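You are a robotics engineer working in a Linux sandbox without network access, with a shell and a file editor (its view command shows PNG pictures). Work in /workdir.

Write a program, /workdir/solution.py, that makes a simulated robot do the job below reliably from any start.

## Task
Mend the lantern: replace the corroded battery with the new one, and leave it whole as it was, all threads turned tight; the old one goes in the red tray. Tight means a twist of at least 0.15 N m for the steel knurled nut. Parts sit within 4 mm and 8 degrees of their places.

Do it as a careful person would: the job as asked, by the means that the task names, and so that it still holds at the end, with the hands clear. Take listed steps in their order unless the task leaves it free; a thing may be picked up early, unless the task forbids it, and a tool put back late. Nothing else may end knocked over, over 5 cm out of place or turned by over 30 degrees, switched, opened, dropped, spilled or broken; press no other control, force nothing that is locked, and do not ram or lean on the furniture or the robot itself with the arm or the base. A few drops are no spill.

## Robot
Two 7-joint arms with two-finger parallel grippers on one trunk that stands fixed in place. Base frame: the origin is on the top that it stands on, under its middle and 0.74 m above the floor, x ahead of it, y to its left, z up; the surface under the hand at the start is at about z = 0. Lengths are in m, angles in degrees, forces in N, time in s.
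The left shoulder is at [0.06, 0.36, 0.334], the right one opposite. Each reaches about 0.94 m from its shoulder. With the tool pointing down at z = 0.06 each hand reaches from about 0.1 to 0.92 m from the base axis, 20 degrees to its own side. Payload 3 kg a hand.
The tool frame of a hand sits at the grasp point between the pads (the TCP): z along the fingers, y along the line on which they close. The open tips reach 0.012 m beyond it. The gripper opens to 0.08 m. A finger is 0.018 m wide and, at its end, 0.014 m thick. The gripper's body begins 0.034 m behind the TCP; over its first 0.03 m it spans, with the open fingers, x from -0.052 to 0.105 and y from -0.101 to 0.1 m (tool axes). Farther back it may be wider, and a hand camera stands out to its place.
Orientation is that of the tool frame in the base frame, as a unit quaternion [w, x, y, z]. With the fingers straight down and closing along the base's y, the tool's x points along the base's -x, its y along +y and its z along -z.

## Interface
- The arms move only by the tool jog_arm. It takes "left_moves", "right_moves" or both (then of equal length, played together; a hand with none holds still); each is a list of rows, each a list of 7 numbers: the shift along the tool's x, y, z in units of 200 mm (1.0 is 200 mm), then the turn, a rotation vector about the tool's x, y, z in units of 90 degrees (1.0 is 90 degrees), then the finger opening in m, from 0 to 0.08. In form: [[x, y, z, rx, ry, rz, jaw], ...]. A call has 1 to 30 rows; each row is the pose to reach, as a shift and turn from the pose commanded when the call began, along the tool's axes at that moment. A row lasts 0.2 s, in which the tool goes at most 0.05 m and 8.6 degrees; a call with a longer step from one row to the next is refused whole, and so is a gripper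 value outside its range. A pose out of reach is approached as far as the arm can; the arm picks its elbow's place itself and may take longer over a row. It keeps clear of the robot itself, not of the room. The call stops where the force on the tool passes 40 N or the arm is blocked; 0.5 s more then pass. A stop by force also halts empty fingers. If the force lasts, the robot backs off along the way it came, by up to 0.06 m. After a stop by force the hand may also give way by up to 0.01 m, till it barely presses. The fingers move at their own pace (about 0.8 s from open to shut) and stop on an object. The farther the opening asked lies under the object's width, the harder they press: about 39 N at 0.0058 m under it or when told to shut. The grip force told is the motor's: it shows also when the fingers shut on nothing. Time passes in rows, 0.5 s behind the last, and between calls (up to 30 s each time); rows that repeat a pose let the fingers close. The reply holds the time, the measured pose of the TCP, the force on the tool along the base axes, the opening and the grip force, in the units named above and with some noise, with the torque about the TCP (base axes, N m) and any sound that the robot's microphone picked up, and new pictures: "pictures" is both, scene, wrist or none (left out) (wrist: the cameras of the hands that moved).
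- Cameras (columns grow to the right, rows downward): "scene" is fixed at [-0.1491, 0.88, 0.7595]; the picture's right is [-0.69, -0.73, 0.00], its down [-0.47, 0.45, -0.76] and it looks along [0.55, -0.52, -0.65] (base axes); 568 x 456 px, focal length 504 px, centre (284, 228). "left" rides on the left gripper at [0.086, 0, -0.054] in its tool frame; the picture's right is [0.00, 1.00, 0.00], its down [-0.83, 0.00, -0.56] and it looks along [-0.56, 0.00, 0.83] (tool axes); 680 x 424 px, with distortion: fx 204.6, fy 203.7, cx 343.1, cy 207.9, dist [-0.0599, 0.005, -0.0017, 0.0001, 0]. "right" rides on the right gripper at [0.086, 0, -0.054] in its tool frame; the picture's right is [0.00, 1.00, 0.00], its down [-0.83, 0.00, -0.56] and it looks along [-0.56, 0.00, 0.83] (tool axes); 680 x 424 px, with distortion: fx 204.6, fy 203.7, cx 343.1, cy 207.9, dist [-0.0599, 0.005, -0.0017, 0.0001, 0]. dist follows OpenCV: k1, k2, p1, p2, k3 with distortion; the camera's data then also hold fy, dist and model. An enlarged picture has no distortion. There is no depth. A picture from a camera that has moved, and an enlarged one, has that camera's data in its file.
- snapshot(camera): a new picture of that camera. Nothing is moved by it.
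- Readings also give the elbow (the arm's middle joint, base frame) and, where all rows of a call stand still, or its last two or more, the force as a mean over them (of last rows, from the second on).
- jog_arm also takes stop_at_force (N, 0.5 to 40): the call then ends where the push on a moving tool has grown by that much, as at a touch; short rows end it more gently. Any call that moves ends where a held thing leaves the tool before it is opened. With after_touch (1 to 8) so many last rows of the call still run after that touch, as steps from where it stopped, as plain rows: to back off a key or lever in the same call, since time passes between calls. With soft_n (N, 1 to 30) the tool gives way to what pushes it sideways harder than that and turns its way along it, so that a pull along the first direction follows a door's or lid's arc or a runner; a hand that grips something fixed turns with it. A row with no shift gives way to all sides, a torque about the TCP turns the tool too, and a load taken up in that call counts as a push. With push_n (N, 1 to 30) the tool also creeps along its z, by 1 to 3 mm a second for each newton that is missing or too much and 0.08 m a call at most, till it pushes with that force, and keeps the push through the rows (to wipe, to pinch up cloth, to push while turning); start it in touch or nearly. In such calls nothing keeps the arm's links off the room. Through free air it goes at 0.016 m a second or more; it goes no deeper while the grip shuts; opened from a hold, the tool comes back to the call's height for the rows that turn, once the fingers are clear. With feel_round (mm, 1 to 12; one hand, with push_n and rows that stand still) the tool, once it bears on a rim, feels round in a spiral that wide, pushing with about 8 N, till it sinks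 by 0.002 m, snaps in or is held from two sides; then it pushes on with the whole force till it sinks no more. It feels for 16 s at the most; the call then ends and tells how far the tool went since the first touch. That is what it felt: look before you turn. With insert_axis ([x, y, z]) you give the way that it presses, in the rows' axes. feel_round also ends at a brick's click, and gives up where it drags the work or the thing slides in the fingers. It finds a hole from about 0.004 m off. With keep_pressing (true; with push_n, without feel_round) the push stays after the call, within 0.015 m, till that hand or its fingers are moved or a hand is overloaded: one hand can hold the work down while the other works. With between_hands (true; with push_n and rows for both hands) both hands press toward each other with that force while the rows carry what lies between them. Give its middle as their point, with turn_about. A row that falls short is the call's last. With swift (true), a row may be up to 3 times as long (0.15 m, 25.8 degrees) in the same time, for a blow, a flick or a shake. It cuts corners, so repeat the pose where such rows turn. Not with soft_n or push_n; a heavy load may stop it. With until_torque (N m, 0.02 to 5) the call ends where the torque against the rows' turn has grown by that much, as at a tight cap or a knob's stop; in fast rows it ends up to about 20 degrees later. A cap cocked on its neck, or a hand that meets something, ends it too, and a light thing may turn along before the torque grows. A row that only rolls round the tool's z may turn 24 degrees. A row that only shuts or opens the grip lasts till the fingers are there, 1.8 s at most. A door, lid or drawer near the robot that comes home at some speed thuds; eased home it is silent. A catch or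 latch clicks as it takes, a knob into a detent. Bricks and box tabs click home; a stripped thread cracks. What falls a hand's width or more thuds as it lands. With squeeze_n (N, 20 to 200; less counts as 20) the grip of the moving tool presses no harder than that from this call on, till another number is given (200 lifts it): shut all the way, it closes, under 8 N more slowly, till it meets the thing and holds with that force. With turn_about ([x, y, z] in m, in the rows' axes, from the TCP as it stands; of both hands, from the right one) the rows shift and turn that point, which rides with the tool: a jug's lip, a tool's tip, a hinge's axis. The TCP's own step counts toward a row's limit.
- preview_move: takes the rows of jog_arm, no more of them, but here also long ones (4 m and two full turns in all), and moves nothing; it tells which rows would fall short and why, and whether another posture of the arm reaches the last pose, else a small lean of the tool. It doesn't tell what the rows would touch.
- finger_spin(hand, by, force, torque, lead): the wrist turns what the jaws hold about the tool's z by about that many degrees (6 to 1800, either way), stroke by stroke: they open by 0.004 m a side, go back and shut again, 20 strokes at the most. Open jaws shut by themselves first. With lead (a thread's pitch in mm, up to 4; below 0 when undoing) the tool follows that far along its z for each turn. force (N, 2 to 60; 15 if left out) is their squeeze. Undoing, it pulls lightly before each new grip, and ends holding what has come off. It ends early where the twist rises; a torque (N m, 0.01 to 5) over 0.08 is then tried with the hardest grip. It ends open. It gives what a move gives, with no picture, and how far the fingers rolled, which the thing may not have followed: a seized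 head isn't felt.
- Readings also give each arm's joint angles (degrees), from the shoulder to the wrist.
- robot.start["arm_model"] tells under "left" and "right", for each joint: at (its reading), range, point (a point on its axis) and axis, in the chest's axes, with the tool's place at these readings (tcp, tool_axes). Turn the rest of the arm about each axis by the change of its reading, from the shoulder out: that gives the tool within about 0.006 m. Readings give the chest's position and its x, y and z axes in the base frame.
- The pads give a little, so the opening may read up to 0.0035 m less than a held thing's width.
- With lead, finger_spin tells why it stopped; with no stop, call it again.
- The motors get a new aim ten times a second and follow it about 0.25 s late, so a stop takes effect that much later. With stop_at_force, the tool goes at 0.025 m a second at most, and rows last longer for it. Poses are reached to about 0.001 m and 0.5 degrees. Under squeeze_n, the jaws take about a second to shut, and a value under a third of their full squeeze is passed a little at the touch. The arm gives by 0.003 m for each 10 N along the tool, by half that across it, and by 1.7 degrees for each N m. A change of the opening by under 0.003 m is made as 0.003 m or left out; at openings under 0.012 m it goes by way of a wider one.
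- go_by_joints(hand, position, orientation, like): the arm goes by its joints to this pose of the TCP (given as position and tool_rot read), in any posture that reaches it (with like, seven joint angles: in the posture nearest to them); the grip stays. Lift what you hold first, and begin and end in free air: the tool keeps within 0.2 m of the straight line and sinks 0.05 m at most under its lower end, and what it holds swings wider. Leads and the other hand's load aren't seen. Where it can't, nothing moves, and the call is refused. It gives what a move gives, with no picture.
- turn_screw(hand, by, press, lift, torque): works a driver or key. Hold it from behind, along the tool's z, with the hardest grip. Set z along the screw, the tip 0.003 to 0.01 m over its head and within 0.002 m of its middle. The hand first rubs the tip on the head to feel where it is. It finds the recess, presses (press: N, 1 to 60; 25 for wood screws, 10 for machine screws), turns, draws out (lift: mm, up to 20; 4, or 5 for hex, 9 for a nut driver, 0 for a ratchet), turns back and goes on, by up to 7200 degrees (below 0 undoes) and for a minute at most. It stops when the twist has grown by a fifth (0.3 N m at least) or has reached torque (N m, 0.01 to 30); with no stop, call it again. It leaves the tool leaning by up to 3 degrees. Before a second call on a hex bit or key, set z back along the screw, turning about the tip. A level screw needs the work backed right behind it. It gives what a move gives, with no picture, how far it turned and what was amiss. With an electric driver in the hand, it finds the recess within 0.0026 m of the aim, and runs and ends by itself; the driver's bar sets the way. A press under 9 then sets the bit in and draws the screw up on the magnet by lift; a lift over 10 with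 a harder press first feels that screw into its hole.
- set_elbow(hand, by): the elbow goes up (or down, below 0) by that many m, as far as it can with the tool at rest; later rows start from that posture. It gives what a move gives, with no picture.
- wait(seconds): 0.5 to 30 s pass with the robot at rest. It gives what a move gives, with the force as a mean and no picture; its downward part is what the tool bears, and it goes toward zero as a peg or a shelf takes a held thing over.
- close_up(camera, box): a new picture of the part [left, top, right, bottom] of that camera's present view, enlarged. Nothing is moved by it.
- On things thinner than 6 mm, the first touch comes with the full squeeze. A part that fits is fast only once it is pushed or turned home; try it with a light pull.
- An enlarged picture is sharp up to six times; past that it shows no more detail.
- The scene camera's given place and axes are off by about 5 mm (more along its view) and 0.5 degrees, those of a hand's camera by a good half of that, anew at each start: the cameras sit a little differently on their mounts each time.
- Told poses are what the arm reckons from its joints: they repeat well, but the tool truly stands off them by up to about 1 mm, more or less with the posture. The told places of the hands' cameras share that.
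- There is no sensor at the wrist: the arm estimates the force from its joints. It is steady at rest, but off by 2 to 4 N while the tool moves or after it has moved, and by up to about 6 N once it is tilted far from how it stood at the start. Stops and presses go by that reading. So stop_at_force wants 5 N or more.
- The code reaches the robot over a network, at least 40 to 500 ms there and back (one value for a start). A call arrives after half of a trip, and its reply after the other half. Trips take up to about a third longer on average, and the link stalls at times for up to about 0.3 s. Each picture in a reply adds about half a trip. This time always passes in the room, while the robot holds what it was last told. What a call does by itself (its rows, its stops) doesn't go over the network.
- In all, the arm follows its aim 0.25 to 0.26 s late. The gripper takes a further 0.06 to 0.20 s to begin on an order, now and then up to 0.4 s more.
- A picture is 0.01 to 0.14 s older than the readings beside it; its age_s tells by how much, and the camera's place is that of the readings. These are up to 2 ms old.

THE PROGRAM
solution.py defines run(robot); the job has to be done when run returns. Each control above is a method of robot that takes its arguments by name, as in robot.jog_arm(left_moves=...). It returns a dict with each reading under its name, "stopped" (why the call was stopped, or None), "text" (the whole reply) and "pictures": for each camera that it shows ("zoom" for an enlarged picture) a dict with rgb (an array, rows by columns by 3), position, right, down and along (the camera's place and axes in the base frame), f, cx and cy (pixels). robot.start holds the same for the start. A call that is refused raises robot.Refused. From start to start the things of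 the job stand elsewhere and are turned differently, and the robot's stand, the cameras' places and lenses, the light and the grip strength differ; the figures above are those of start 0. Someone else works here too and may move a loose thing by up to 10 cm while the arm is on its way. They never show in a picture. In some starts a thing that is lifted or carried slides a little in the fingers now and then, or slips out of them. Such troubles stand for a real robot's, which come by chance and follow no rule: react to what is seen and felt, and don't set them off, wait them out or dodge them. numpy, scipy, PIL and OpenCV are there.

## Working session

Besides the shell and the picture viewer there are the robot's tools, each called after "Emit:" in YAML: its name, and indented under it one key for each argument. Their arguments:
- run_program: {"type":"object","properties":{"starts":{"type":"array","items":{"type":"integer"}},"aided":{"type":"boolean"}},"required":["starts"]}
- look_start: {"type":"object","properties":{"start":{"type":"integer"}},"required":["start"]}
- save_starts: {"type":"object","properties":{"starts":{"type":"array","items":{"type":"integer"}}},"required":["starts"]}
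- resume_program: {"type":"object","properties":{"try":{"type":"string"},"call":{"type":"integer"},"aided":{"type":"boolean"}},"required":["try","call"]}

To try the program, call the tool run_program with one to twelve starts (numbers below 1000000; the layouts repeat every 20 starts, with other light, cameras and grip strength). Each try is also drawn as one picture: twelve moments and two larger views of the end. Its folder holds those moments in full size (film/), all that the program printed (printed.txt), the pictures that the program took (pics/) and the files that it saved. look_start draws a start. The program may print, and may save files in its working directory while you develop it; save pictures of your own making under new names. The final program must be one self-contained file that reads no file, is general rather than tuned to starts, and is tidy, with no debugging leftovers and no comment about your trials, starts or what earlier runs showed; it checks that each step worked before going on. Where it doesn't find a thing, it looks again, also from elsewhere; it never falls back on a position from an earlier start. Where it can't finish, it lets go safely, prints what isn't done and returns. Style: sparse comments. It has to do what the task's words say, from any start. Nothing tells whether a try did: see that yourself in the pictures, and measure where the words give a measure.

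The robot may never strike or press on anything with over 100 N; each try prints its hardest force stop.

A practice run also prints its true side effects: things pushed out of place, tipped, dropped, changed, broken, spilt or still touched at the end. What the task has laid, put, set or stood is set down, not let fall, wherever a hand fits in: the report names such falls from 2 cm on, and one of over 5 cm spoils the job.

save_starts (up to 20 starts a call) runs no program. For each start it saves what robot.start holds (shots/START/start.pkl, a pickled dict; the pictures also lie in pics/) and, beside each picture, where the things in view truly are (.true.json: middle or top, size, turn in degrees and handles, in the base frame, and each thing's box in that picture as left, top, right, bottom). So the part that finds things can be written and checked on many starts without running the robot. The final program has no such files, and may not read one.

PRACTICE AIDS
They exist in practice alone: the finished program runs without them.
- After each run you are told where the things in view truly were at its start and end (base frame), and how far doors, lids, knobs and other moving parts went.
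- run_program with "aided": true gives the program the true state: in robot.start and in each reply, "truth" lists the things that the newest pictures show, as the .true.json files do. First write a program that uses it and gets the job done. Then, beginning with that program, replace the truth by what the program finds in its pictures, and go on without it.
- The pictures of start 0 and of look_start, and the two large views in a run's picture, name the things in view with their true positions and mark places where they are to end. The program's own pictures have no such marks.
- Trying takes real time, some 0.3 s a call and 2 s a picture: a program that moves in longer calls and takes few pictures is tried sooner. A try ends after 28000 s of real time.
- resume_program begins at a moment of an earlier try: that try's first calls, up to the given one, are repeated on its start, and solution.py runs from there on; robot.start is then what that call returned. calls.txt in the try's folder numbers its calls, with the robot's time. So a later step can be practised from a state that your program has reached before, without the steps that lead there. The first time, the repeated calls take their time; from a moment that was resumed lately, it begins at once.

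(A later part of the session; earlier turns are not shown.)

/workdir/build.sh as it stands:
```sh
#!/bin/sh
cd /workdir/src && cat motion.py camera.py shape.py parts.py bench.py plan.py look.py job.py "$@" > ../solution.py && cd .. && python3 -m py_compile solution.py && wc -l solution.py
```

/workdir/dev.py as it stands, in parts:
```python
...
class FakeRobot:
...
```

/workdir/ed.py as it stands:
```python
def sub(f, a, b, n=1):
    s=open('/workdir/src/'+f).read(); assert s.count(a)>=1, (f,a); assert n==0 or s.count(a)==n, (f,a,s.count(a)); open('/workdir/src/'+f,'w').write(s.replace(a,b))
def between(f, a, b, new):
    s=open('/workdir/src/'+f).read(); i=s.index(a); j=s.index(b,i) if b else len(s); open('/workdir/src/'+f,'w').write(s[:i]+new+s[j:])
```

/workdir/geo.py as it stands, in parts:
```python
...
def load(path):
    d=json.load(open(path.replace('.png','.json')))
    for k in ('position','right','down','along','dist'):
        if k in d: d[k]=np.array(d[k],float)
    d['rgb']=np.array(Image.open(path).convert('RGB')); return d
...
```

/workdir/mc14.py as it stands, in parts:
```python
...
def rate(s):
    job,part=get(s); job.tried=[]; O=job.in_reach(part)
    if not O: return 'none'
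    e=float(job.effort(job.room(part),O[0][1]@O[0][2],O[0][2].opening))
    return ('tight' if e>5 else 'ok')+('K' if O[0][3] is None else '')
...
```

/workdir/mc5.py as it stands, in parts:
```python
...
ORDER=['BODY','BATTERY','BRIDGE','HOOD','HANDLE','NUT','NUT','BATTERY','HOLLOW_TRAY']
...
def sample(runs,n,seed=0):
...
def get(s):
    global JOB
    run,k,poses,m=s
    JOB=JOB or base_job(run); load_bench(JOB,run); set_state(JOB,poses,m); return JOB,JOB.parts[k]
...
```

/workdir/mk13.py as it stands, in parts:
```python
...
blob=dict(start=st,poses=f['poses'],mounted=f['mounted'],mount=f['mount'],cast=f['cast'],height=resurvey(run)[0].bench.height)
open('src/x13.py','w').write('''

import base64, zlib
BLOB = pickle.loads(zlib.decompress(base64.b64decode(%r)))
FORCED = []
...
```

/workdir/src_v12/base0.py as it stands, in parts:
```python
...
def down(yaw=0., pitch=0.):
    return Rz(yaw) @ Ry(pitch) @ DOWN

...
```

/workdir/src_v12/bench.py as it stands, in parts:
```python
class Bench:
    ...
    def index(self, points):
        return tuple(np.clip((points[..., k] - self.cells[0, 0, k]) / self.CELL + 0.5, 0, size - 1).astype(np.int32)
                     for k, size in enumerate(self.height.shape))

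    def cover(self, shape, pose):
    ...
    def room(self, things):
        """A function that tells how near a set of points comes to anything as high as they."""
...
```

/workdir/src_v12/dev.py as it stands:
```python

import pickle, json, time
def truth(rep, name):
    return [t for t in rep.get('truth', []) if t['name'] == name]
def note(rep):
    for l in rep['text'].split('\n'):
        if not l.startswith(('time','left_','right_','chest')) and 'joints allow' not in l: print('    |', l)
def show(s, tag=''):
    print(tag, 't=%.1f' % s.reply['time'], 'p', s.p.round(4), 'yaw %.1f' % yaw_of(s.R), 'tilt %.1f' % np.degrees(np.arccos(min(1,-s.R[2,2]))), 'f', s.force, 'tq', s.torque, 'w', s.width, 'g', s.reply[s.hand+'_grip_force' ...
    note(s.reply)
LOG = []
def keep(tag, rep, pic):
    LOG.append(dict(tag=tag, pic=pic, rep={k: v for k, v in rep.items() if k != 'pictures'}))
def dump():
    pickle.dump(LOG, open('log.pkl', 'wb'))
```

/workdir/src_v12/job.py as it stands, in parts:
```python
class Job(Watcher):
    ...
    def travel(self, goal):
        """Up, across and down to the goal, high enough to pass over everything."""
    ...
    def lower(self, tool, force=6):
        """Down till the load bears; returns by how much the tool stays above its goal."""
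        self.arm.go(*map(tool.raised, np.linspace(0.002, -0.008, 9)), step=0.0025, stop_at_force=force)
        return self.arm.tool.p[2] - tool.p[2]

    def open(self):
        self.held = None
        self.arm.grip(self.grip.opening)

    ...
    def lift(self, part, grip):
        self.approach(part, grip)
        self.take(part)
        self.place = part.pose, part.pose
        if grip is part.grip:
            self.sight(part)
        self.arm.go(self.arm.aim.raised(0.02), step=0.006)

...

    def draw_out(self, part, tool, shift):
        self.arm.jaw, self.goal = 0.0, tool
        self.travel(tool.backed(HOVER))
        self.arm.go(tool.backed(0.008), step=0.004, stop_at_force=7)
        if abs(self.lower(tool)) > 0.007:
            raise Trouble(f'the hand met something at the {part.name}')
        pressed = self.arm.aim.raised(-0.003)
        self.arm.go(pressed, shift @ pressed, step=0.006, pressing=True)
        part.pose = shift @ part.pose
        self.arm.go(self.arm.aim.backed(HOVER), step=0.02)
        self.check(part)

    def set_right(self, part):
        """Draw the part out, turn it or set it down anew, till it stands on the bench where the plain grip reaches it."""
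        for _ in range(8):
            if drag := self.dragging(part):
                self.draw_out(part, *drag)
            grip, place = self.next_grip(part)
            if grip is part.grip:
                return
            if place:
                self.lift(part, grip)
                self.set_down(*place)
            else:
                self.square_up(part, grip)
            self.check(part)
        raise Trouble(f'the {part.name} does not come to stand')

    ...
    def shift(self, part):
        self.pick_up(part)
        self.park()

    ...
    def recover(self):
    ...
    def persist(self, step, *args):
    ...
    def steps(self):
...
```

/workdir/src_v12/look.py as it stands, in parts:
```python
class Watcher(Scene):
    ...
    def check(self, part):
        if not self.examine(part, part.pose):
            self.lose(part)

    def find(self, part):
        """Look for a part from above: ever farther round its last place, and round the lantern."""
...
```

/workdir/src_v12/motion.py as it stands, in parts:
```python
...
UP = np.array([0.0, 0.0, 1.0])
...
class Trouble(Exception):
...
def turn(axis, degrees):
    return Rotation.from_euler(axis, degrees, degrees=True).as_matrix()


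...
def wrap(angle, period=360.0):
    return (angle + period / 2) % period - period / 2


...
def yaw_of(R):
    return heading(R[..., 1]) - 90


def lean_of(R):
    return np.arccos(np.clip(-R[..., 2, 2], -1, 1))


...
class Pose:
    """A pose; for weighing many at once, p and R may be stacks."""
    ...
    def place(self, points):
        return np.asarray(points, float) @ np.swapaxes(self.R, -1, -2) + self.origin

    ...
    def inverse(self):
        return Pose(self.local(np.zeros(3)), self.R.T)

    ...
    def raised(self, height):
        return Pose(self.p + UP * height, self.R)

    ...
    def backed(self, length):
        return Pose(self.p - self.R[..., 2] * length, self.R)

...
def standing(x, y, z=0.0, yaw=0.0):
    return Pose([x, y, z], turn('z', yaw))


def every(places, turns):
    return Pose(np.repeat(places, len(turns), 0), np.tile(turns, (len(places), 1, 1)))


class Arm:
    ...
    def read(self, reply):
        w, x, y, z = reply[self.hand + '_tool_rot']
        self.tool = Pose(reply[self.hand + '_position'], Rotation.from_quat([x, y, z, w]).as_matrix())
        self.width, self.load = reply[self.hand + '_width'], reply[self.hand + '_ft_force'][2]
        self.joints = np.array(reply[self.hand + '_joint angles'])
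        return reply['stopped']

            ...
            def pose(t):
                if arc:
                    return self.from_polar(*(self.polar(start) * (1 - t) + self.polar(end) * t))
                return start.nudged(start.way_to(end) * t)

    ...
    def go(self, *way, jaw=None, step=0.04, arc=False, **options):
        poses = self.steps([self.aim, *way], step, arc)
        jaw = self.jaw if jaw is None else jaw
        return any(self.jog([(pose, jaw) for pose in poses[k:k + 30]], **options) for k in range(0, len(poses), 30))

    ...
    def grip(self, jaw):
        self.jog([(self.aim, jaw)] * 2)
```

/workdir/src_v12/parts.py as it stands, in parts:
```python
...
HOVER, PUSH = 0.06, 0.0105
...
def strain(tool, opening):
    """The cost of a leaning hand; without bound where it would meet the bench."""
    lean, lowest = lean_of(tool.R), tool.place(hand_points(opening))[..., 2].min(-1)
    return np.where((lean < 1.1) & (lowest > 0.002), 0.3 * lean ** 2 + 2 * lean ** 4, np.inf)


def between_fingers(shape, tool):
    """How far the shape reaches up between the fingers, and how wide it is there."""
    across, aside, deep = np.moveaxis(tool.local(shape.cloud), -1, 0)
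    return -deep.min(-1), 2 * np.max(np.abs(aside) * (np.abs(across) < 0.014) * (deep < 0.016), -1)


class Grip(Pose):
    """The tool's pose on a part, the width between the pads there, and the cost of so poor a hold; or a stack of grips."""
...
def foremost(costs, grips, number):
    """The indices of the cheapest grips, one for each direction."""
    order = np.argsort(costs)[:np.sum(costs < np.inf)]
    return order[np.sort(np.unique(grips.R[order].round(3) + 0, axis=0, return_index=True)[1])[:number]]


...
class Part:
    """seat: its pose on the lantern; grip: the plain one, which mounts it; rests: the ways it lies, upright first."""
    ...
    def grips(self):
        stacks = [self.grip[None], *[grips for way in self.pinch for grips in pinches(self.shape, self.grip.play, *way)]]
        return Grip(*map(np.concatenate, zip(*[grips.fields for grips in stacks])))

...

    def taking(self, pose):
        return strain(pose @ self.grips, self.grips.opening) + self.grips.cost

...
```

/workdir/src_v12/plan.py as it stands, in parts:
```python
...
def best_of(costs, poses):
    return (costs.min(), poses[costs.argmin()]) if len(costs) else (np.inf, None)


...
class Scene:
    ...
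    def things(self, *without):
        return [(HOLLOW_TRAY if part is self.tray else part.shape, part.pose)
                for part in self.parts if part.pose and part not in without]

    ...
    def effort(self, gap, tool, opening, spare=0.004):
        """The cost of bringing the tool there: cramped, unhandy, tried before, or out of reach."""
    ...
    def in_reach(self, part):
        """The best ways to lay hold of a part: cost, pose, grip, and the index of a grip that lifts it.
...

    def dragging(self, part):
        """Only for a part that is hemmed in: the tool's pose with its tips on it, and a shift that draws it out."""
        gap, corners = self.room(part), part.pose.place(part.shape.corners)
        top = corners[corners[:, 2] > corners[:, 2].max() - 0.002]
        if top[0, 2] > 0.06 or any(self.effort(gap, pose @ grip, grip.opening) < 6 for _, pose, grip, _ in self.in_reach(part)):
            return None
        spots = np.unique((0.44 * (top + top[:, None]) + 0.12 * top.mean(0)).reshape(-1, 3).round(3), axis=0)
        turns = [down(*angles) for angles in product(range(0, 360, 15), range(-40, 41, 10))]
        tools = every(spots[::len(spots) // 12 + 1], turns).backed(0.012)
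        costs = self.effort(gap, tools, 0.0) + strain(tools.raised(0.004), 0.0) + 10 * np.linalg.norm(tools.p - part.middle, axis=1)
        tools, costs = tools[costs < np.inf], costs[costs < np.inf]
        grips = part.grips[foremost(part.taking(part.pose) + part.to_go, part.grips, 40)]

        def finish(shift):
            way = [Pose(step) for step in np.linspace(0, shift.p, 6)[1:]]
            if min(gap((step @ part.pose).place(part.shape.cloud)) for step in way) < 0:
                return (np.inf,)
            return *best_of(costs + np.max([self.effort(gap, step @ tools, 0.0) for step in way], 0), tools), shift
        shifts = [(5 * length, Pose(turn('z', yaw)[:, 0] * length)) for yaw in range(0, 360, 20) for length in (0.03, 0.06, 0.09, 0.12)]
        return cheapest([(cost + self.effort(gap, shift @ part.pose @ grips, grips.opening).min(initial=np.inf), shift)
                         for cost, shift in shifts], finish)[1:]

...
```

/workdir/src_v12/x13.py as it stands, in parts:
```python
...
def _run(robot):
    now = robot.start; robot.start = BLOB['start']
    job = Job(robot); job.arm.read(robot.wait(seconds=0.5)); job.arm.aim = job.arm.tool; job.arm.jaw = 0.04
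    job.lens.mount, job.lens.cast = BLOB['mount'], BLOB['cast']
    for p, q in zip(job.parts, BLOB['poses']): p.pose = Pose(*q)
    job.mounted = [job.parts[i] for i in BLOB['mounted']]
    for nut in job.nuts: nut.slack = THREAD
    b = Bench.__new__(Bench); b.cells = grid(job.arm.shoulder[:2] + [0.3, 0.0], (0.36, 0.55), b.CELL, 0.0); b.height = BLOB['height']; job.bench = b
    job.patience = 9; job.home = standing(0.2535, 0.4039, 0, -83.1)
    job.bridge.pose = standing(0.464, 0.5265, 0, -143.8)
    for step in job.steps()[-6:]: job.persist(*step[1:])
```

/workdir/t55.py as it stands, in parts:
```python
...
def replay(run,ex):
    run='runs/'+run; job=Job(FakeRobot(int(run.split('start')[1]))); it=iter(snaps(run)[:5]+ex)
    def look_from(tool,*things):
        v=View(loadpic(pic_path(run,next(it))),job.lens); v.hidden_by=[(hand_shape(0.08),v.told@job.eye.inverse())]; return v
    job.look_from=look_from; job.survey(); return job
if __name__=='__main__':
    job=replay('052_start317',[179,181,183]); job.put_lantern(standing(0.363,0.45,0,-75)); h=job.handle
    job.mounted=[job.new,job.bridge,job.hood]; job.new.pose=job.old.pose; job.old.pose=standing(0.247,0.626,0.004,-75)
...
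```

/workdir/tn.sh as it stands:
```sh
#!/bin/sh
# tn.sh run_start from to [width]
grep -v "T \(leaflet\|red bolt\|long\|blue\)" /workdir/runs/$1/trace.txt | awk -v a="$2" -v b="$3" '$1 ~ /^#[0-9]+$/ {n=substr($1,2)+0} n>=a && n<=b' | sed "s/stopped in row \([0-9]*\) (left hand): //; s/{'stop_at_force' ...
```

View /workdir/v/a.png

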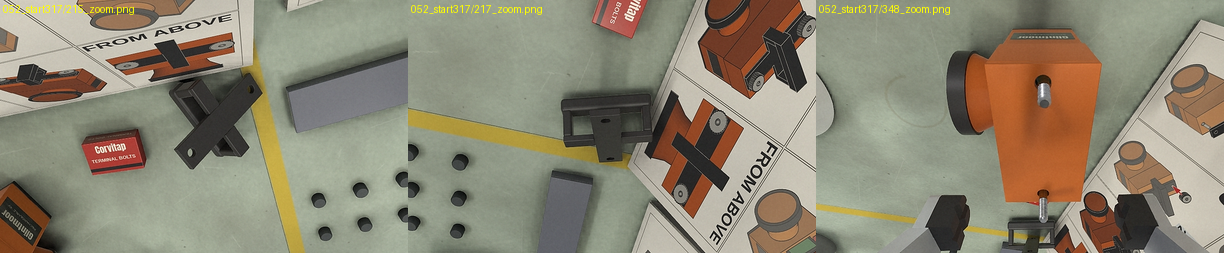

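```bash
cd /workdir && cat > mc16.py <<'E'
from mc14 import *
def kind(m):
    job,part=get(m); return ORDER[m[1]],int(np.argmax([r.R[2]@part.pose.R[2] for r in part.rests]))
def test(m):
    r=rate(m); job,part=get(m); t=time.process_time()
    if r[:2]=='ok': return kind(m),'ok',0
    job.tried=[p@g for _,p,g,_ in job.in_reach(part)]
    d=job.dragging(part); job.tried=[]; t=time.process_time()-t
    if not d: return kind(m),r[:5],t
    return kind(m),'T' if job.effort(job.room(part),d[0],getattr(d[0],'opening',0.0))>5 else 'D',t
if __name__=='__main__':
    if len(sys.argv)>1: S=pickle.load(open(sys.argv[1],'rb'))
    else: S=sample([d[5:] for k in ('051','047') for d in sorted(glob.glob(f'runs/{k}_start*'))][:20],6,3)
    R=Pool(2).map(test,S,chunksize=4)
    if len(sys.argv)==1: pickle.dump([s for s,r in zip(S,R) if r[1]!='ok']+[pickle.load(open('S317.pkl','rb'))],open('M16.pkl','wb'))
    pickle.dump([(s,'none') for s,r in zip(S,R) if r[1]=='none'],open('M15.pkl','wb'))
    C=collections.defaultdict(collections.Counter)
    for k,r,t in R: C[k][r]+=1
    for k in sorted(C): print(*k,dict(C[k]))
    print(sum(C.values(),collections.Counter()),np.percentile([r[2] for r in R],[50,90,100]),R[-1])
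E
time python3 mc16.py
```

```text
BATTERY 0 {'ok': 48}
BATTERY 1 {'ok': 87, 'D': 3, 'tight': 3, 'none': 5}
BATTERY 2 {'ok': 85, 'D': 3, 'tight': 2, 'none': 4}
BRIDGE 0 {'none': 3, 'ok': 50, 'D': 8, 'tight': 2, 'T': 1}
BRIDGE 1 {'ok': 83, 'none': 1}
BRIDGE 2 {'ok': 37, 'D': 3, 'none': 3}
BRIDGE 3 {'none': 5, 'D': 4, 'ok': 39, 'T': 1}
HANDLE 0 {'ok': 67, 'none': 4, 'D': 2, 'T': 1}
HANDLE 1 {'ok': 31, 'tight': 1}
HANDLE 2 {'ok': 34, 'tight': 2, 'none': 3}
HANDLE 3 {'ok': 41, 'none': 10, 'tight': 3}
HANDLE 4 {'ok': 35, 'none': 1, 'D': 4, 'T': 1}
HOOD 0 {'ok': 61, 'none': 1}
HOOD 1 {'ok': 84}
HOOD 2 {'ok': 52, 'tight': 1}
HOOD 3 {'ok': 39, 'D': 2}
NUT 0 {'ok': 101, 'T': 13, 'none': 27, 'D': 16, 'tight': 3}
NUT 1 {'none': 37, 'ok': 100, 'T': 8, 'tight': 3, 'D': 14}
NUT 2 {'ok': 87, 'none': 38, 'D': 15, 'T': 9, 'tight': 3}
Counter({'ok': 1161, 'none': 142, 'D': 74, 'T': 34, 'tight': 23}) [0.     0.997  5.2113] (('NUT', 2), 'ok', 0)
real	9m18.149s
user	15m30.637s
sys	2m47.394s
```

```bash
cd /workdir && cat > t47.py <<'E'
from mc16 import *
O=pickle.load(open('M15.pkl','rb'))
B=[m for m,r in O if (m[1] in (5,6))==(len(sys.argv)>1)]
I=[]
for m in B[::len(B)//41+1]:
    job,part=get(m)
    h=np.max([job.bench.height,*[job.bench.cover(*t) for t in job.things(part)]],0)
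    img=cv2.applyColorMap((np.sqrt(h/0.28)*255).astype(np.uint8),cv2.COLORMAP_JET); img[h==0]=255
    img[job.bench.cover(part.shape,part.pose)>0]=(255,0,255)
    i,j=job.bench.index(part.middle); img=np.pad(img,((30,30),(30,30),(0,0)))[i:i+60,j:j+60][::-1,::-1].copy(); img[0]=0; img[:,0]=0
    img=cv2.resize(img,None,fx=2,fy=2,interpolation=0); k=kind(m); cv2.putText(img,k[0][:3]+str(k[1]),(4,14),0,0.45,(0,0,0)); I.append(img)
while len(I)%10: I.append(0*I[0])
cv2.imwrite('v/a.png',np.vstack([np.hstack(I[k:k+10]) for k in range(0,len(I),10)]))
E
python3 t47.py
```

```text
(no output)
```

View /workdir/v/a.png

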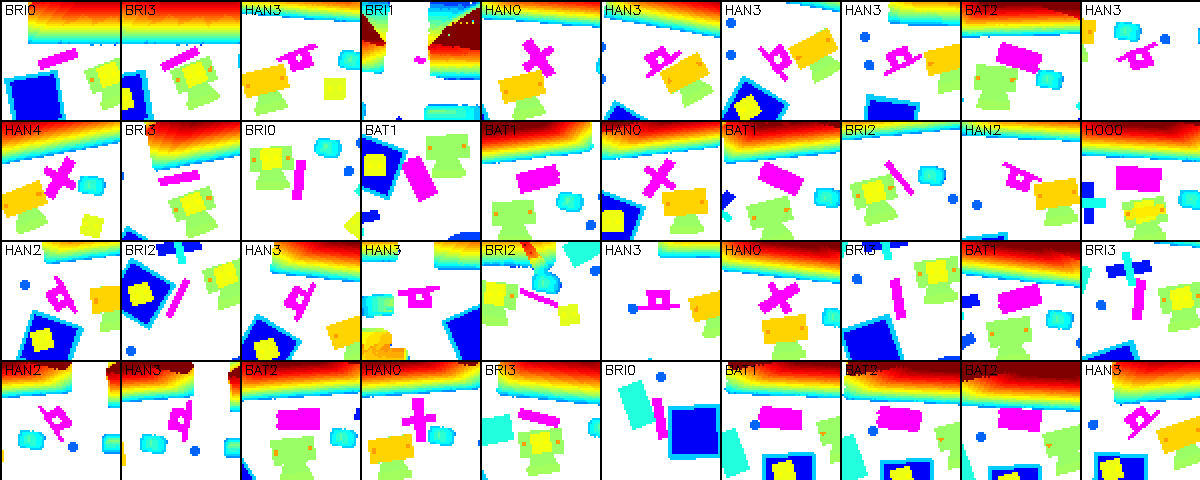

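```bash
cd /workdir && python3 - <<'E'
from ed import *
sub('parts.py','''    def taking(self, pose):''','''    def tugs(self):
        """Tool poses that move it along the bench: a low part has the shut tips pressed on its top, a tall one is pinched there."""
        corners = self.pose.place(self.shape.corners)
        top = corners[corners[:, 2] > corners[:, 2].max() - 0.002]
        spots = np.unique((0.44 * (top + top[:, None]) + 0.12 * top.mean(0)).reshape(-1, 3).round(3), axis=0)
        tools = every(spots[::len(spots) // 12 + 1], [down(*angles) for angles in product(range(0, 360, 15), range(-40, 41, 10))])
        cost = 10 * np.linalg.norm(tools.p - self.middle, axis=1) + strain(tools.raised(0.1), 0.0)
        if top[0, 2] < 0.06:
            return Grip(tools.backed(0.012).p, tools.R, 0.0, cost, 0.0)
        deep, wide = between_fingers(self.shape, self.pose.inverse() @ tools.raised(-0.006))
        return Grip(tools.raised(-0.006).p, tools.R, wide, cost + 60 * wide)[(deep < 0.027) & (wide < 0.065)]

    def taking(self, pose):''')
between('plan.py','    def dragging(self, part):','        grips = part.grips[foremost(part.taking(part.pose) + part.to_go','''    def dragging(self, part):
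        """Only for a part that is hemmed in: a tug and a shift that draw it to where the fingers get round it."""
        gap = self.room(part)
        if any(self.effort(gap, pose @ grip, grip.opening) < 6 for _, pose, grip, _ in self.in_reach(part)):
            return None
        tugs = part.tugs()
        tugs = tugs[self.effort(gap, tugs, tugs.opening) + strain(tugs.raised(0.004), tugs.opening) < np.inf]
''')
sub('plan.py','''            way = [Pose(step) for step in np.linspace(0, shift.p, 6)[1:]]
            if min(gap((step @ part.pose).place(part.shape.cloud)) for step in way) < 0:''','''            way = [Pose(step) for step in np.linspace(0, shift.p, 6)]
            if min(gap((step @ part.pose).place(part.shape.cloud)) for step in way[1:]) < 0:''')
sub('plan.py','best_of(costs + np.max([self.effort(gap, step @ tools, 0.0) for step in way], 0), tools), shift','best_of(tugs.cost + np.max([self.effort(gap, step @ tugs, tugs.opening) for step in way], 0), tugs), shift')
between('job.py','    def draw_out(self','    def set_right(self','''    def draw_out(self, part, tug, shift):
        self.arm.jaw, self.goal = tug.opening, tug
        self.travel(tug.backed(HOVER))
        if self.arm.go(tug.backed(0 if tug.opening else 0.008), step=0.004, stop_at_force=7):
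            raise Trouble(f'the hand met something at the {part.name}')
        self.arm.grip(0.0)
        if not tug.opening:
            self.lower(tug)
            self.arm.go(self.arm.aim.raised(-0.003), pressing=True)
        self.arm.go(shift @ self.arm.aim, step=0.006, pressing=True)
        part.pose = shift @ part.pose
        self.arm.grip(tug.opening)
        self.arm.go(self.arm.aim.backed(HOVER), step=0.02)
        self.check(part)

''')
E
./build.sh; python3 - <<'E'
import pickle
S=pickle.load(open('M16.pkl','rb')); pickle.dump([s for s in S if s[1] not in (5,6)],open('M17.pkl','wb'))
E
time python3 mc16.py M17.pkl; cat src/x6.py
```

```text
1741 solution.py
BATTERY 1 {'D': 3, 'tight': 3, 'none': 5}
BATTERY 2 {'D': 3, 'tight': 2, 'none': 4}
BRIDGE 0 {'none': 3, 'D': 7, 'tight': 2, 'T': 2}
BRIDGE 1 {'none': 1}
BRIDGE 2 {'D': 3, 'none': 3}
BRIDGE 3 {'none': 5, 'D': 4, 'T': 1}
HANDLE 0 {'none': 4, 'D': 2, 'T': 1}
HANDLE 1 {'tight': 1}
HANDLE 2 {'tight': 1, 'D': 2, 'T': 1, 'none': 1}
HANDLE 3 {'none': 5, 'D': 6, 'T': 2}
HANDLE 4 {'none': 1, 'D': 5, 'T': 1}
HOOD 0 {'none': 1}
HOOD 2 {'tight': 1}
HOOD 3 {'D': 2}
Counter({'D': 37, 'none': 33, 'tight': 10, 'T': 8}) [0.4326 0.5551 0.741 ] (('HANDLE', 4), 'D', 0.2972364729999981)


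QUIET = True
RNG = np.random.default_rng()
_jog = Arm.jog
SLIPS = []
def _slipjog(self, rows, pressing=False, **options):
    job = STATE['job']; part = job.held
    callers = [sys._getframe(k).f_code.co_name for k in range(1, 5)]
    if part and part is not job.body and 'travel' in callers and not options and len(rows) > 2 and job.grip is part.grip and sum(p is part for p in SLIPS) < 1 and RNG.random() < 0.4:
        high = [k for k, (pose, _) in enumerate(rows) if (pose @ job.hold).p[2] > 0.06]
        if high:
            k = high[int(len(high) * RNG.random() ** 2)]; SLIPS.append(part)
            tr('DROP', part.name, 'row', k, 'of', len(rows), (rows[k][0] @ job.hold).p)
            _jog(self, rows[:k + 1] + [(pose, job.grip.width + 0.008) for pose, _ in (rows + rows[-1:])[k + 1:k + 2]])
            self.grip(0.0)
            raise Trouble('slip')
    return _jog(self, rows, pressing, **options)
Arm.jog = _slipjog
real	0m27.578s
user	0m48.703s
sys	0m4.342s
```

Emit:
save_starts:
  starts: [317]

```text
shots/317: start.pkl, pics/000_scene.true.json, pics/000_right.true.json, pics/000_left.true.json
```

```bash
cd /workdir && cat > mk14.py <<'E'
import dev
from t55 import *
import base64, zlib, re
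st=pickle.load(open('shots/317/start.pkl','rb'))
FakeRobot.__init__=lambda s,k: setattr(s,'start',st)
job=replay('052_start317',[]); S=pickle.load(open('S317.pkl','rb'))
st=dict(st); pic=dict(st['pictures']['left']); pic['rgb']=np.zeros_like(pic['rgb']); st['pictures']={'left':pic}; st.pop('truth',None)
blob=dict(start=st,poses=S[2],mounted=S[3],mount=job.lens.mount,cast=job.lens.cast,height=job.bench.height)
s=open('src/x13.py').read()
s=re.sub(r"b64decode\('.*?'\)",lambda m:"b64decode(%r)"%base64.b64encode(zlib.compress(pickle.dumps(blob))).decode(),s)
s=s.replace("standing(0.2535, 0.4039, 0, -83.1)","standing(0.264, 0.411, 0, -98)").replace("    job.bridge.pose = standing(0.464, 0.5265, 0, -143.8)\n","").replace("[-6:]","[-4:]")
open('src/x14.py','w').write(s)
E
python3 mk14.py && ./build.sh trace.py x14.py
```

```text
1869 solution.py
```

Emit:
resume_program:
  try: "052_start317"
  call: 303

```text
start 317: the program ran to its end; ended at 1417 s after 344 calls; force stops 0; side effects: none; picture: runs/054_start317/film.png
truly, at the start (base frame, m): orange lantern middle [0.241, 0.414, 0.074], turned -98.0 degrees; new battery middle [0.216, 0.307, 0.053], turned -78.0 degrees; lantern hood middle [0.264, 0.411, 0.101], turned -98.0 degrees; lantern handle middle [0.264, 0.411, 0.147], turned -98.0 degrees; steel knurled nut middle [0.27, 0.454, 0.138], turned -98.0 degrees; steel knurled nut middle [0.258, 0.369, 0.138], turned -98.0 degrees; scrap tray top [0.247, 0.627, 0.004], turned -61.0 degrees; leaflet middle [0.582, -0.12, 0.133], turned -90.0 degrees; long valve cover middle [0.398, 0.03, 0.007], turned -90.0 degrees; leaflet middle [0.567, 0.328, 0.133], turned -96.0 degrees; red tray middle [0.247, 0.627, 0.015], turned -61.0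 degrees; red bolt carton middle [0.408, 0.284, 0.01], turned -98.0 degrees; rubber valve cap middle [0.283, 0.048, 0.006], turned -90.0 degrees; rubber valve cap middle [0.283, 0.094, 0.006], turned -90.0 degrees; refilled battery middle [0.298, -0.12, 0.058], turned -90.0 degrees; rubber valve cap middle [0.283, 0.002, 0.006], turned -90.0 degrees
truly, at the end (base frame, m): orange lantern middle [0.241, 0.415, 0.074], turned -98.0 degrees; new battery middle [0.264, 0.412, 0.058], turned -99.0 degrees; lantern hood middle [0.264, 0.412, 0.101], turned -98.0 degrees; lantern handle middle [0.263, 0.411, 0.147], turned -98.0 degrees; steel knurled nut middle [0.27, 0.454, 0.138], turned 101.0 degrees; steel knurled nut middle [0.258, 0.369, 0.138], turned -54.0 degrees; corroded battery middle [0.247, 0.626, 0.057], turned -75.0 degrees; scrap tray top [0.247, 0.627, 0.004], turned -61.0 degrees; red bolt carton middle [0.408, 0.283, 0.01], turned -98.0 degrees; plate pack middle [0.371, -0.416, 0.06], turned -90.0 degrees; leaflet middle [0.572, 0.329, 0.133], turned -94.0 degrees; plate pack middle [0.371, -0.478, 0.06], turned -90.0 degrees; plate pack middle [0.265, -0.416, 0.06], turned -90.0 degrees; plate pack middle [0.265, -0.478, 0.06], turned -90.0 degrees; red tray middle [0.247, 0.627, 0.015], turned -61.0 degrees; drying board middle [0.318, -0.478, 0.01], turned -90.0 degrees
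truly, parts that move: flat brown box right front ear turns from 90 (shut) to 0 (open) degrees: -0 at the start, -0 to -0 on the way, -0 at the end; flat brown box inner wall turns from 90 (shut) to 0 (open) degrees: 0 at the start, 0 to 0 on the way, 0 at the end; flat brown box wall top turns from 90 (shut) to 0 (open) degrees: -0 at the start, -0 to -0 on the way, -0 at the end; flat brown box front wall turns from 90 (shut) to 0 (open) degrees: -0 at the start, -0 to -0 on the way, -0 at the end; flat brown box right side turns from 90 (shut) to 0 (open) degrees: -0 at the start, -0 to -0 on the way, -0 at the end; flat brown box left front ear turns from 90 (shut) to 0 (open) degrees: -0 at the start, -0 to -0 on the way, -0 at the end; flat brown box left side turns from 90 (shut) to 0 (open) degrees: -0 at the start, -0 to -0 on the way, -0 at the end; flat brown box left back ear turns from 90 (shut) to 0 (open) degrees: 0 at the start, 0 to 0 on the way, 0 at the end
!! #14 the handle is not where it was
!! #44 the handle is not where it was
!! #68 the arm fell short
!! #74 the handle is not where it was
!! #122 the handle is not where it was
t=1417 calls=344
```

```bash
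cd /workdir && ./tn.sh 054_start317 0 125 165 | grep -vE "close_up|^(RECOVER|FREE|PICK|SET_R|EXAM|REFIT)|0\.3[23][0-9]*\] yaw" | head -70
```

```text
  #1 t664 wai0 {'seconds': 0.5} [0.3617, 0.4494, 0.178] yaw -74.5 tilt 0.2 f [-0.6, -0.4, -0.8] w 0.0698 q [-19 -25   4]  
    drag [0.4   0.201 0.065] lean 0 [-0.0564  0.0205  0.    ] to [0.3648 0.1864 0.0379] 107.0
DRAW_OUT handle t664
  #2 t667 jog8  [0.4004, 0.2013, 0.1768] yaw -29.8 tilt 0.2 f [0.4, -1.2, 0.2] w 0.0254 q [-10 -16  38]  
  #3 t670 jog2 sf15 [0.4008, 0.2004, 0.1251] yaw -30.0 tilt 0.1 f [-0.5, -0.2, 1.4] w 0.0254 q [-14  -4  41]  
  #4 t674 jog16 sf7 [0.4001, 0.2003, 0.0646] yaw -30.0 tilt 0.1 f [0.2, 0.4, 1.3] w 0.0254 q [-10  11  29]  
  #5 t675 jog2  [0.4001, 0.2004, 0.0646] yaw -30.0 tilt 0.1 f [-0.1, -0.1, 1.4] w 0.0 q [-10  11  29]  
  #6 t678 jog10  [0.3439, 0.222, 0.0649] yaw -30.0 tilt 0.1 f [-0.4, -0.5, -0.2] w 0.0 q [-12   5  32]  
  #7 t679 jog2  [0.3438, 0.2219, 0.0647] yaw -30.0 tilt 0.1 f [-0.4, -0.5, -0.2] w 0.0261 q [-12   5  32]  
  #8 t681 jog4  [0.3442, 0.2213, 0.1245] yaw -30.0 tilt 0.2 f [-1.3, 0.0, -1.6] w 0.0261 q [ -7 -15  40]  
    cands handle half 0.025 3.3s [0.10 0.23 r3 [399 186  38]] [0.08 0.20 r3 [398 193  38]] [0.08 0.20 r2 [398 193  38]] [0.07 0.19 r3 [398 188  38]]
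!! Trouble the handle is not where it was
  #17 t704 jog5  [0.308, 0.1537, 0.3703] yaw 41.7 tilt 0.3 f [0.0, -2.2, -0.6] w 0.0339 q [-18 -62  43]  
FIND handle t704
    cands handle half 0.13 3.2s [0.62 0.80 r1 [421 174  21]] [0.23 0.41 r0 [425 164  22]] [0.22 0.43 r4 [425 162  22]] [0.21 0.35 r4 [424 167  22]]
    cands handle half 0.025 4.6s [0.47 0.59 r1 [421 174  21]] [0.15 0.27 r4 [422 170  22]] [0.14 0.24 r0 [426 174  22]] [0.13 0.24 r1 [425 165  21]]
    drag [0.404 0.196 0.065] lean 0 [-0.06  0.    0.  ] to [0.3649 0.1606 0.0379] 106.4
DRAW_OUT handle t740
  #32 t748 jog11  [0.4038, 0.1961, 0.1268] yaw -30.1 tilt 0.2 f [-0.2, 0.7, 0.1] w 0.0261 q [-52 -18  86]  
  #33 t748 jog1 sf15 [0.4035, 0.1955, 0.125] yaw -30.1 tilt 0.2 f [-0.9, 0.5, -0.7] w 0.0261 q [-53 -18  87]  
  #34 t752 jog16 sf7 [0.4038, 0.1958, 0.0653] yaw -30.1 tilt 0.1 f [-0.1, -0.2, 1.3] w 0.0261 q [-89 -21 126]  
  #35 t754 jog2  [0.4038, 0.1957, 0.0653] yaw -30.1 tilt 0.1 f [-0.4, 0.1, 1.3] w 0.0 q [-89 -21 126]  
  #36 t756 jog11  [0.3439, 0.1958, 0.0657] yaw -30.1 tilt 0.2 f [-0.1, 1.1, 0.5] w 0.0 q [-77 -14 121]  
  #37 t758 jog2  [0.344, 0.1958, 0.0656] yaw -30.1 tilt 0.2 f [-0.1, 1.1, 0.6] w 0.0261 q [-78 -14 121]  
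  #38 t759 jog4  [0.3439, 0.195, 0.1257] yaw -30.1 tilt 0.3 f [0.6, -0.9, -0.2] w 0.0261 q [-29 -23  71]  
    cands handle half 0.025 3.2s [0.08 0.19 r2 [392 155  38]] [0.07 0.19 r2 [390 159  38]] [0.07 0.18 r0 [393 164  22]] [0.06 0.16 r3 [392 161  38]]
!! Trouble the handle is not where it was
  #47 t782 jog5  [0.3064, 0.1307, 0.371] yaw 38.3 tilt 0.3 f [-1.5, 0.0, -1.2] w 0.0339 q [-27 -70  49]  
FIND handle t782
    cands handle half 0.13 3.2s [0.64 0.81 r1 [426 166  21]] [0.20 0.37 r0 [431 155  22]] [0.20 0.40 r4 [431 152  22]] [0.19 0.38 r0 [438 156  22]]
    cands handle half 0.025 4.5s [0.45 0.56 r1 [426 167  21]] [0.15 0.26 r0 [431 155  22]] [0.14 0.27 r4 [426 163  22]] [0.14 0.22 r0 [436 163  22]]
    drag [0.428 0.194 0.065] lean 10 [-0.06  0.    0.  ] to [0.3699 0.1534 0.0379] 107.7
DRAW_OUT handle t817
  #62 t824 jog7  [0.4176, 0.1939, 0.1284] yaw -0.1 tilt 9.9 f [0.5, 0.0, -0.4] w 0.0562 q [-52 -55  94]  
  #63 t825 jog1 sf15 [0.4178, 0.1937, 0.1237] yaw -0.0 tilt 10.0 f [-0.9, 0.6, 0.6] w 0.0562 q [-53 -55  95]  
  #64 t828 jog15 sf7 [0.4284, 0.1937, 0.0654] yaw -0.0 tilt 10.0 f [-1.2, -0.6, 1.1] w 0.0562 q [-65 -55 109]  
  #65 t830 jog2  [0.4298, 0.194, 0.0694] yaw 0.3 tilt 10.2 f [1.0, 0.0, 11.9] w 0.0222 q [-64 -55 108]  
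  #66 t833 jog11  [0.3705, 0.1944, 0.0707] yaw 0.4 tilt 10.3 f [5.5, 0.2, 15.2] w 0.0207 q [-52 -51 106]  
  #67 t835 jog2  [0.3713, 0.1938, 0.0738] yaw 0.7 tilt 10.6 f [-0.7, -0.4, -0.4] w 0.0562 q [-52 -50 105]  
  #68 t836 jog4  [0.3578, 0.1937, 0.1239] yaw -0.1 tilt 10.0 f [0.7, -0.4, -0.9] w 0.0562 q [-37 -49  90]  
!! Trouble the arm fell short
  #69 t837 jog1  [0.3579, 0.1936, 0.1237] yaw -0.1 tilt 10.0 f [0.6, -0.4, -0.8] w 0.0562 q [-38 -49  90]  
  #70 t838 jog2  [0.3579, 0.1936, 0.1237] yaw -0.1 tilt 10.0 f [0.6, -0.4, -0.8] w 0.0644 q [-38 -49  90]  
  #71 t840 jog5  [0.3506, 0.194, 0.163] yaw -0.1 tilt 10.0 f [-1.2, 0.2, -0.7] w 0.0644 q [-28 -54  78]  
    grip regrasp [43.  0. -1.] w 0.0237 lean 30 effort 0.31 1.2s
    parking [0.0639 0.72   0.0379] rest 1 tip 20 lean 30 cz 0.0 effort 0.27 1.2s
LIFT handle t840
  #72 t845 jog12  [0.3694, 0.1561, 0.1299] yaw -72.4 tilt 29.9 f [0.0, 0.3, 1.2] w 0.0363 q [-55 -45  99]  
  #73 t846 jog1 sf15 [0.3693, 0.156, 0.1186] yaw -72.2 tilt 29.8 f [0.9, -0.5, 2.7] w 0.0363 q [-56 -46 102]  
    fit HANDLE see [0.368  0.1584 0.0379] yaw 100.6 tilt 140.0 moved [-1.9  5.1  0. ] -7.1 share 0.41 
!! Trouble the handle is not where it was
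  #75 t847 jog1  [0.3691, 0.1559, 0.1186] yaw -72.2 tilt 29.8 f [0.9, -0.5, 2.6] w 0.0363 q [-56 -46 102]  
  #76 t848 jog2  [0.3691, 0.1559, 0.1186] yaw -72.2 tilt 29.8 f [1.0, -0.5, 2.7] w 0.0441 q [-56 -46 102]  
  #77 t850 jog4  [0.3753, 0.1364, 0.1534] yaw -72.2 tilt 29.8 f [0.9, 0.5, 1.3] w 0.0441 q [-53 -46  97]  
FIND handle t850
    cands handle half 0.13 2.7s [0.64 0.78 r1 [365 174  21]] [0.23 0.37 r0 [366 167  22]] [0.20 0.38 r4 [367 161  22]] [0.19 0.31 r0 [379 173  22]]
    cands handle half 0.025 3.0s [0.50 0.58 r1 [365 175  21]] [0.16 0.29 r4 [367 162  22]] [0.14 0.22 r0 [360 182  22]] [0.14 0.22 r0 [372 174  22]]
    grip regrasp [41.  0. -5.] w 0.0237 lean 50 effort 0.65 1.4s
    parking [0.3306 0.1891 0.0379] rest 1 tip 20 lean 10 cz 0.0 effort 0.00 1.5s
LIFT handle t882
  #91 t891 jog18  [0.369, 0.1426, 0.1296] yaw -84.3 tilt 50.1 f [1.5, 1.1, 2.2] w 0.0363 q [-58 -52 108]  
  #92 t893 jog1 sf15 [0.3683, 0.1427, 0.1066] yaw -84.0 tilt 50.0 f [-0.3, -0.4, 1.6] w 0.0363 q [-61 -53 112]  
    fit HANDLE see [0.3668 0.1605 0.0379] yaw 96.2 tilt 140.0 moved [ 0.3 -0.2  0. ] 0.4 share 0.88 
  #94 t894 jog1  [0.3674, 0.1539, 0.0968] yaw -84.0 tilt 50.0 f [0.6, 0.1, 2.6] w 0.0363 q [-61 -54 113]  
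  #95 t897 jog12 sf7 [0.3635, 0.1886, 0.0675] yaw -84.2 tilt 49.9 f [-0.6, 0.0, 1.5] w 0.0363 q [-64 -54 117]  
  #96 t898 jog2  [0.3635, 0.1883, 0.0673] yaw -83.7 tilt 50.0 f [-0.5, 0.3, 2.2] w 0.0238 q [-64 -54 117]  
  #97 t900 jog4  [0.3641, 0.1882, 0.0876] yaw -83.7 tilt 50.0 f [0.9, -0.3, 0.5] w 0.0238 q [-62 -52 113]  
SET_DOWN t900
  #98 t903 jog13  [0.35, 0.2057, 0.118] yaw -139.8 tilt 9.8 f [-0.9, 0.6, -0.8] w 0.0238 q [-27 -13  59]  
  #99 t906 jog2 sf15 [0.3495, 0.2057, 0.0729] yaw -139.9 tilt 9.9 f [-0.6, 0.2, 0.2] w 0.0238 q [-32   6  58]  
```

```bash
cd /workdir && python3 - <<'E'
from ed import *
between('parts.py','        spots = np.unique((0.44','    def taking(self, pose):','''        turns = [down(*angles) for angles in product(range(0, 360, 15), range(-40, 41, 10))]
        if top[0, 2] > 0.06:
            tools = every([top.mean(0) - UP * depth for depth in (0.004, 0.01)], turns)
            deep, wide = between_fingers(self.shape, self.pose.inverse() @ tools)
            return Grip(tools.p, tools.R, wide, 20 * (wide - deep))[(deep < 0.027) & (wide < 0.065)]
        spots = np.unique((0.44 * (top + top[:, None]) + 0.12 * top.mean(0)).reshape(-1, 3).round(3), axis=0)
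        tools = every(spots[::len(spots) // 12 + 1], turns).backed(0.012)
        return Grip(tools.p, tools.R, 0.0, lean_of(tools.R) + 10 * np.linalg.norm(tools.p - self.middle, axis=1), 0.0)

''')
E
./build.sh; python3 mc16.py M17.pkl | grep -E "HANDLE|Counter"; cat > src/x15.py <<'E'


QUIET = True
RNG = np.random.default_rng()
_tugs = Part.tugs
def _t2(self):
    t = _tugs(self); return t[np.abs(wrap(yaw_of(t.R) - RNG.uniform(0, 180), 180)) < 25]
Part.tugs = _t2
def _run(robot):
    job = Job(robot); h = job.handle
    for step in job.steps()[:7]: job.persist(*step[1:])
    def rest(): return int(np.argmax([r.R[2] @ h.pose.R[2] for r in h.rests]))
    def toss():
        _, pose, grip, k = next(o for o in job.in_reach(h) if o[3] is not None)
        job.lift(h, grip)
        job.travel(Pose([0.33, 0.19, 0.12], turn('x', RNG.uniform(-45, 45)) @ down(RNG.uniform(-150, 0), RNG.uniform(0, 45))))
        job.open(); job.arm.grip(0.06); h.pose = standing(0.33, 0.19); job.find(h)
    def drag():
        job.in_reach = lambda part: []
        try: d = job.dragging(h)
        finally: del job.in_reach
        if not d: return
        before, r, m = h.pose, rest(), h.middle; skew = abs(wrap(yaw_of(d[0].R) - h.pose.yaw, 180)); note = ''
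        try: job.draw_out(h, *d)
        except Trouble as t: note = str(t)[4:24]; job.missing.append(h); job.recover()
        print('r%d>%d skew%.0f o%.0f got %.0f/%.0f %s' % (r, rest(), skew, d[0].opening * 1000, (h.middle - m) @ d[1].p / np.linalg.norm(d[1].p) * 1000, np.linalg.norm(d[1].p) * 1000, note), end=' | ')
    for _ in range(5):
        job.persist(toss)
        if rest() in (1, 2, 3):
            for _ in range(2): job.persist(drag)
E
./build.sh trace.py x15.py
```

```text
1742 solution.py
HANDLE 0 {'none': 4, 'D': 2, 'T': 1}
HANDLE 1 {'tight': 1}
HANDLE 2 {'tight': 1, 'D': 2, 'T': 1, 'none': 1}
HANDLE 3 {'none': 5, 'T': 1, 'D': 5, 'tight': 2}
HANDLE 4 {'none': 1, 'D': 5, 'T': 1}
Counter({'D': 36, 'none': 33, 'tight': 12, 'T': 7}) [0.3993 0.5039 1.0628] (('HANDLE', 4), 'D', 0.24171303899999685)
1876 solution.py
```

Emit:
run_program:
  starts: [301,314]
  aided: true

```text
start 301: the program ran to its end; ended at 471 s after 197 calls; force stops 0; side effects: none; picture: runs/055_start301/film.png
truly, at the start (base frame, m): orange lantern middle [0.231, 0.401, 0.074], turned -83.0 degrees; new battery middle [0.337, 0.326, 0.053], turned -90.0 degrees; lantern hood middle [0.254, 0.403, 0.101], turned -83.0 degrees; lantern handle middle [0.254, 0.403, 0.147], turned -83.0 degrees; steel knurled nut middle [0.248, 0.446, 0.138], turned -83.0 degrees; steel knurled nut middle [0.259, 0.361, 0.138], turned -83.0 degrees; scrap tray top [0.235, 0.641, 0.004], turned -67.0 degrees; leaflet middle [0.607, 0.409, 0.133], turned -94.0 degrees; leaflet middle [0.582, -0.12, 0.133], turned -90.0 degrees; red bolt carton middle [0.408, 0.284, 0.01], turned -98.0 degrees; long valve cover middle [0.398, 0.03, 0.007], turned -90.0 degrees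; red tray middle [0.235, 0.641, 0.015], turned -67.0 degrees; refilled battery middle [0.298, -0.12, 0.058], turned -90.0 degrees; rubber valve cap middle [0.283, 0.048, 0.006], turned -90.0 degrees; rubber valve cap middle [0.283, 0.094, 0.006], turned -90.0 degrees; rubber valve cap middle [0.283, 0.002, 0.006], turned -90.0 degrees
truly, at the end (base frame, m): orange lantern middle [0.331, 0.493, 0.074], turned -78.0 degrees; new battery middle [0.337, 0.326, 0.053], turned -90.0 degrees; lantern hood middle [0.353, 0.498, 0.102], turned -78.0 degrees; lantern handle middle [0.327, 0.217, 0.022], turned -86.0 degrees; steel knurled nut middle [0.401, 0.681, 0.007], turned 91.0 degrees; steel knurled nut middle [0.459, 0.63, 0.007], turned -174.0 degrees; scrap tray top [0.235, 0.641, 0.004], turned -67.0 degrees; rubber valve cap middle [0.283, 0.094, 0.006], turned -90.0 degrees; rubber valve cap middle [0.233, 0.094, 0.006], turned -90.0 degrees; rubber valve cap middle [0.283, 0.048, 0.006], turned -90.0 degrees; rubber valve cap middle [0.233, 0.048, 0.006], turned -90.0 degrees; long valve cover middle [0.398, 0.03, 0.007], turned -90.0 degrees; rubber valve cap middle [0.233, 0.002, 0.006], turned -90.0 degrees; red bolt carton middle [0.408, 0.284, 0.01], turned -98.0 degrees; plate pack middle [0.371, -0.416, 0.06], turned -90.0 degrees; plate pack middle [0.371, -0.478, 0.06], turned -90.0 degrees
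truly, parts that move: flat brown box inner wall turns from 90 (shut) to 0 (open) degrees: 0 at the start, 0 to 0 on the way, 0 at the end; flat brown box right front ear turns from 90 (shut) to 0 (open) degrees: -0 at the start, -0 to -0 on the way, -0 at the end; flat brown box wall top turns from 90 (shut) to 0 (open) degrees: -0 at the start, -0 to -0 on the way, -0 at the end; flat brown box front wall turns from 90 (shut) to 0 (open) degrees: -0 at the start, -0 to -0 on the way, -0 at the end; flat brown box right side turns from 90 (shut) to 0 (open) degrees: -0 at the start, -0 to -0 on the way, -0 at the end
Traceback (most recent call last):
  File "solution.py", line 1843, in run
    try: _run(Proxy(robot))
         ~~~~^^^^^^^^^^^^^^
  File "solution.py", line 1874, in _run
    job.persist(toss)
    ~~~~~~~~~~~^^^^^^
  File "solution.py", line 1705, in persist
    return step(*args)
  File "solution.py", line 1860, in toss
    _, pose, grip, k = next(o for o in job.in_reach(h) if o[3] is not None)
                       ~~~~^^^^^^^^^^^^^^^^^^^^^^^^^^^^^^^^^^^^^^^^^^^^^^^^
StopIteration

t=471 calls=197

start 314: the program ran to its end; ended at 676 s after 292 calls; force stops 0; side effects: none; picture: runs/055_start314/film.png
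truly, at the start (base frame, m): orange lantern middle [0.272, 0.408, 0.074], turned -89.0 degrees; new battery middle [0.196, 0.293, 0.053], turned -72.0 degrees; lantern hood middle [0.295, 0.409, 0.101], turned -89.0 degrees; lantern handle middle [0.295, 0.409, 0.147], turned -89.0 degrees; steel knurled nut middle [0.295, 0.452, 0.138], turned -89.0 degrees; steel knurled nut middle [0.296, 0.366, 0.138], turned -89.0 degrees; scrap tray top [0.187, 0.575, 0.004], turned -71.0 degrees; leaflet middle [0.601, 0.381, 0.133], turned -96.0 degrees; red tray middle [0.187, 0.575, 0.015], turned -71.0 degrees; leaflet middle [0.582, -0.12, 0.133], turned -90.0 degrees; red bolt carton middle [0.408, 0.284, 0.01], turned -98.0 degrees; long valve cover middle [0.398, 0.03, 0.007], turned -90.0 degrees; blue gauge carton middle [0.368, 0.82, 0.01], turned -86.0 degrees; flat brown box right front ear middle [0.288, 0.821, 0.002], turned to -0.0 degrees (shut 90.0, open 0.0); flat brown box inner wall middle [0.183, 0.77, 0.002], turned to 0.0 degrees (shut 90.0, open 0.0); rubber valve cap middle [0.283, 0.094, 0.006], turned -90.0 degrees
truly, at the end (base frame, m): orange lantern middle [0.352, 0.409, 0.074], turned -83.0 degrees; new battery middle [0.195, 0.293, 0.053], turned -73.0 degrees; lantern hood middle [0.375, 0.412, 0.102], turned -83.0 degrees; lantern handle middle [0.289, 0.149, 0.022], turned 142.0 degrees; steel knurled nut middle [0.364, 0.236, 0.007], turned 75.0 degrees; steel knurled nut middle [0.36, 0.61, 0.007], turned 78.0 degrees; scrap tray top [0.187, 0.575, 0.004], turned -71.0 degrees; rubber valve cap middle [0.233, 0.094, 0.006], turned -90.0 degrees; rubber valve cap middle [0.283, 0.094, 0.006], turned -90.0 degrees; rubber valve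 cap middle [0.233, 0.048, 0.006], turned -90.0 degrees; rubber valve cap middle [0.283, 0.048, 0.006], turned -90.0 degrees; rubber valve cap middle [0.233, 0.002, 0.006], turned -90.0 degrees; rubber valve cap middle [0.283, 0.002, 0.006], turned -90.0 degrees; long valve cover middle [0.398, 0.03, 0.007], turned -90.0 degrees; plate pack middle [0.371, -0.416, 0.06], turned -90.0 degrees; refilled battery middle [0.298, -0.12, 0.058], turned -90.0 degrees
truly, parts that move: flat brown box right front ear turns from 90 (shut) to 0 (open) degrees: -0 at the start, -0 to -0 on the way, -0 at the end; flat brown box inner wall turns from 90 (shut) to 0 (open) degrees: 0 at the start, 0 to 0 on the way, 0 at the end; flat brown box wall top turns from 90 (shut) to 0 (open) degrees: -0 at the start, -0 to -0 on the way, -0 at the end; flat brown box front wall turns from 90 (shut) to 0 (open) degrees: -0 at the start, -0 to -0 on the way, -0 at the end; flat brown box right side turns from 90 (shut) to 0 (open) degrees: -0 at the start, -0 to -0 on the way, -0 at the end
t=675 calls=292
```

```bash
cd /workdir && grep -hE "cands handle half 0.025|!!|DRAW" runs/055_start*/trace.txt | cut -c1-80
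```

```text
    cands handle half 0.025 3.0s [0.53 0.69 r0 [327 216  22]] [0.20 0.39 r4 [328
    cands handle half 0.025 3.3s [0.54 0.79 r0 [285 238  22]] [0.19 0.34 r1 [284
    cands handle half 0.025 3.2s [0.52 0.78 r4 [265 297  22]] [0.18 0.35 r4 [263
    cands handle half 0.025 3.0s [0.50 0.74 r4 [325 242  22]] [0.19 0.36 r4 [332
    cands handle half 0.025 2.8s [0.51 0.79 r4 [318 229  22]] [0.18 0.36 r0 [319
    cands handle half 0.025 2.7s [0.57 0.67 r1 [288 149  21]] [0.19 0.28 r1 [293
```

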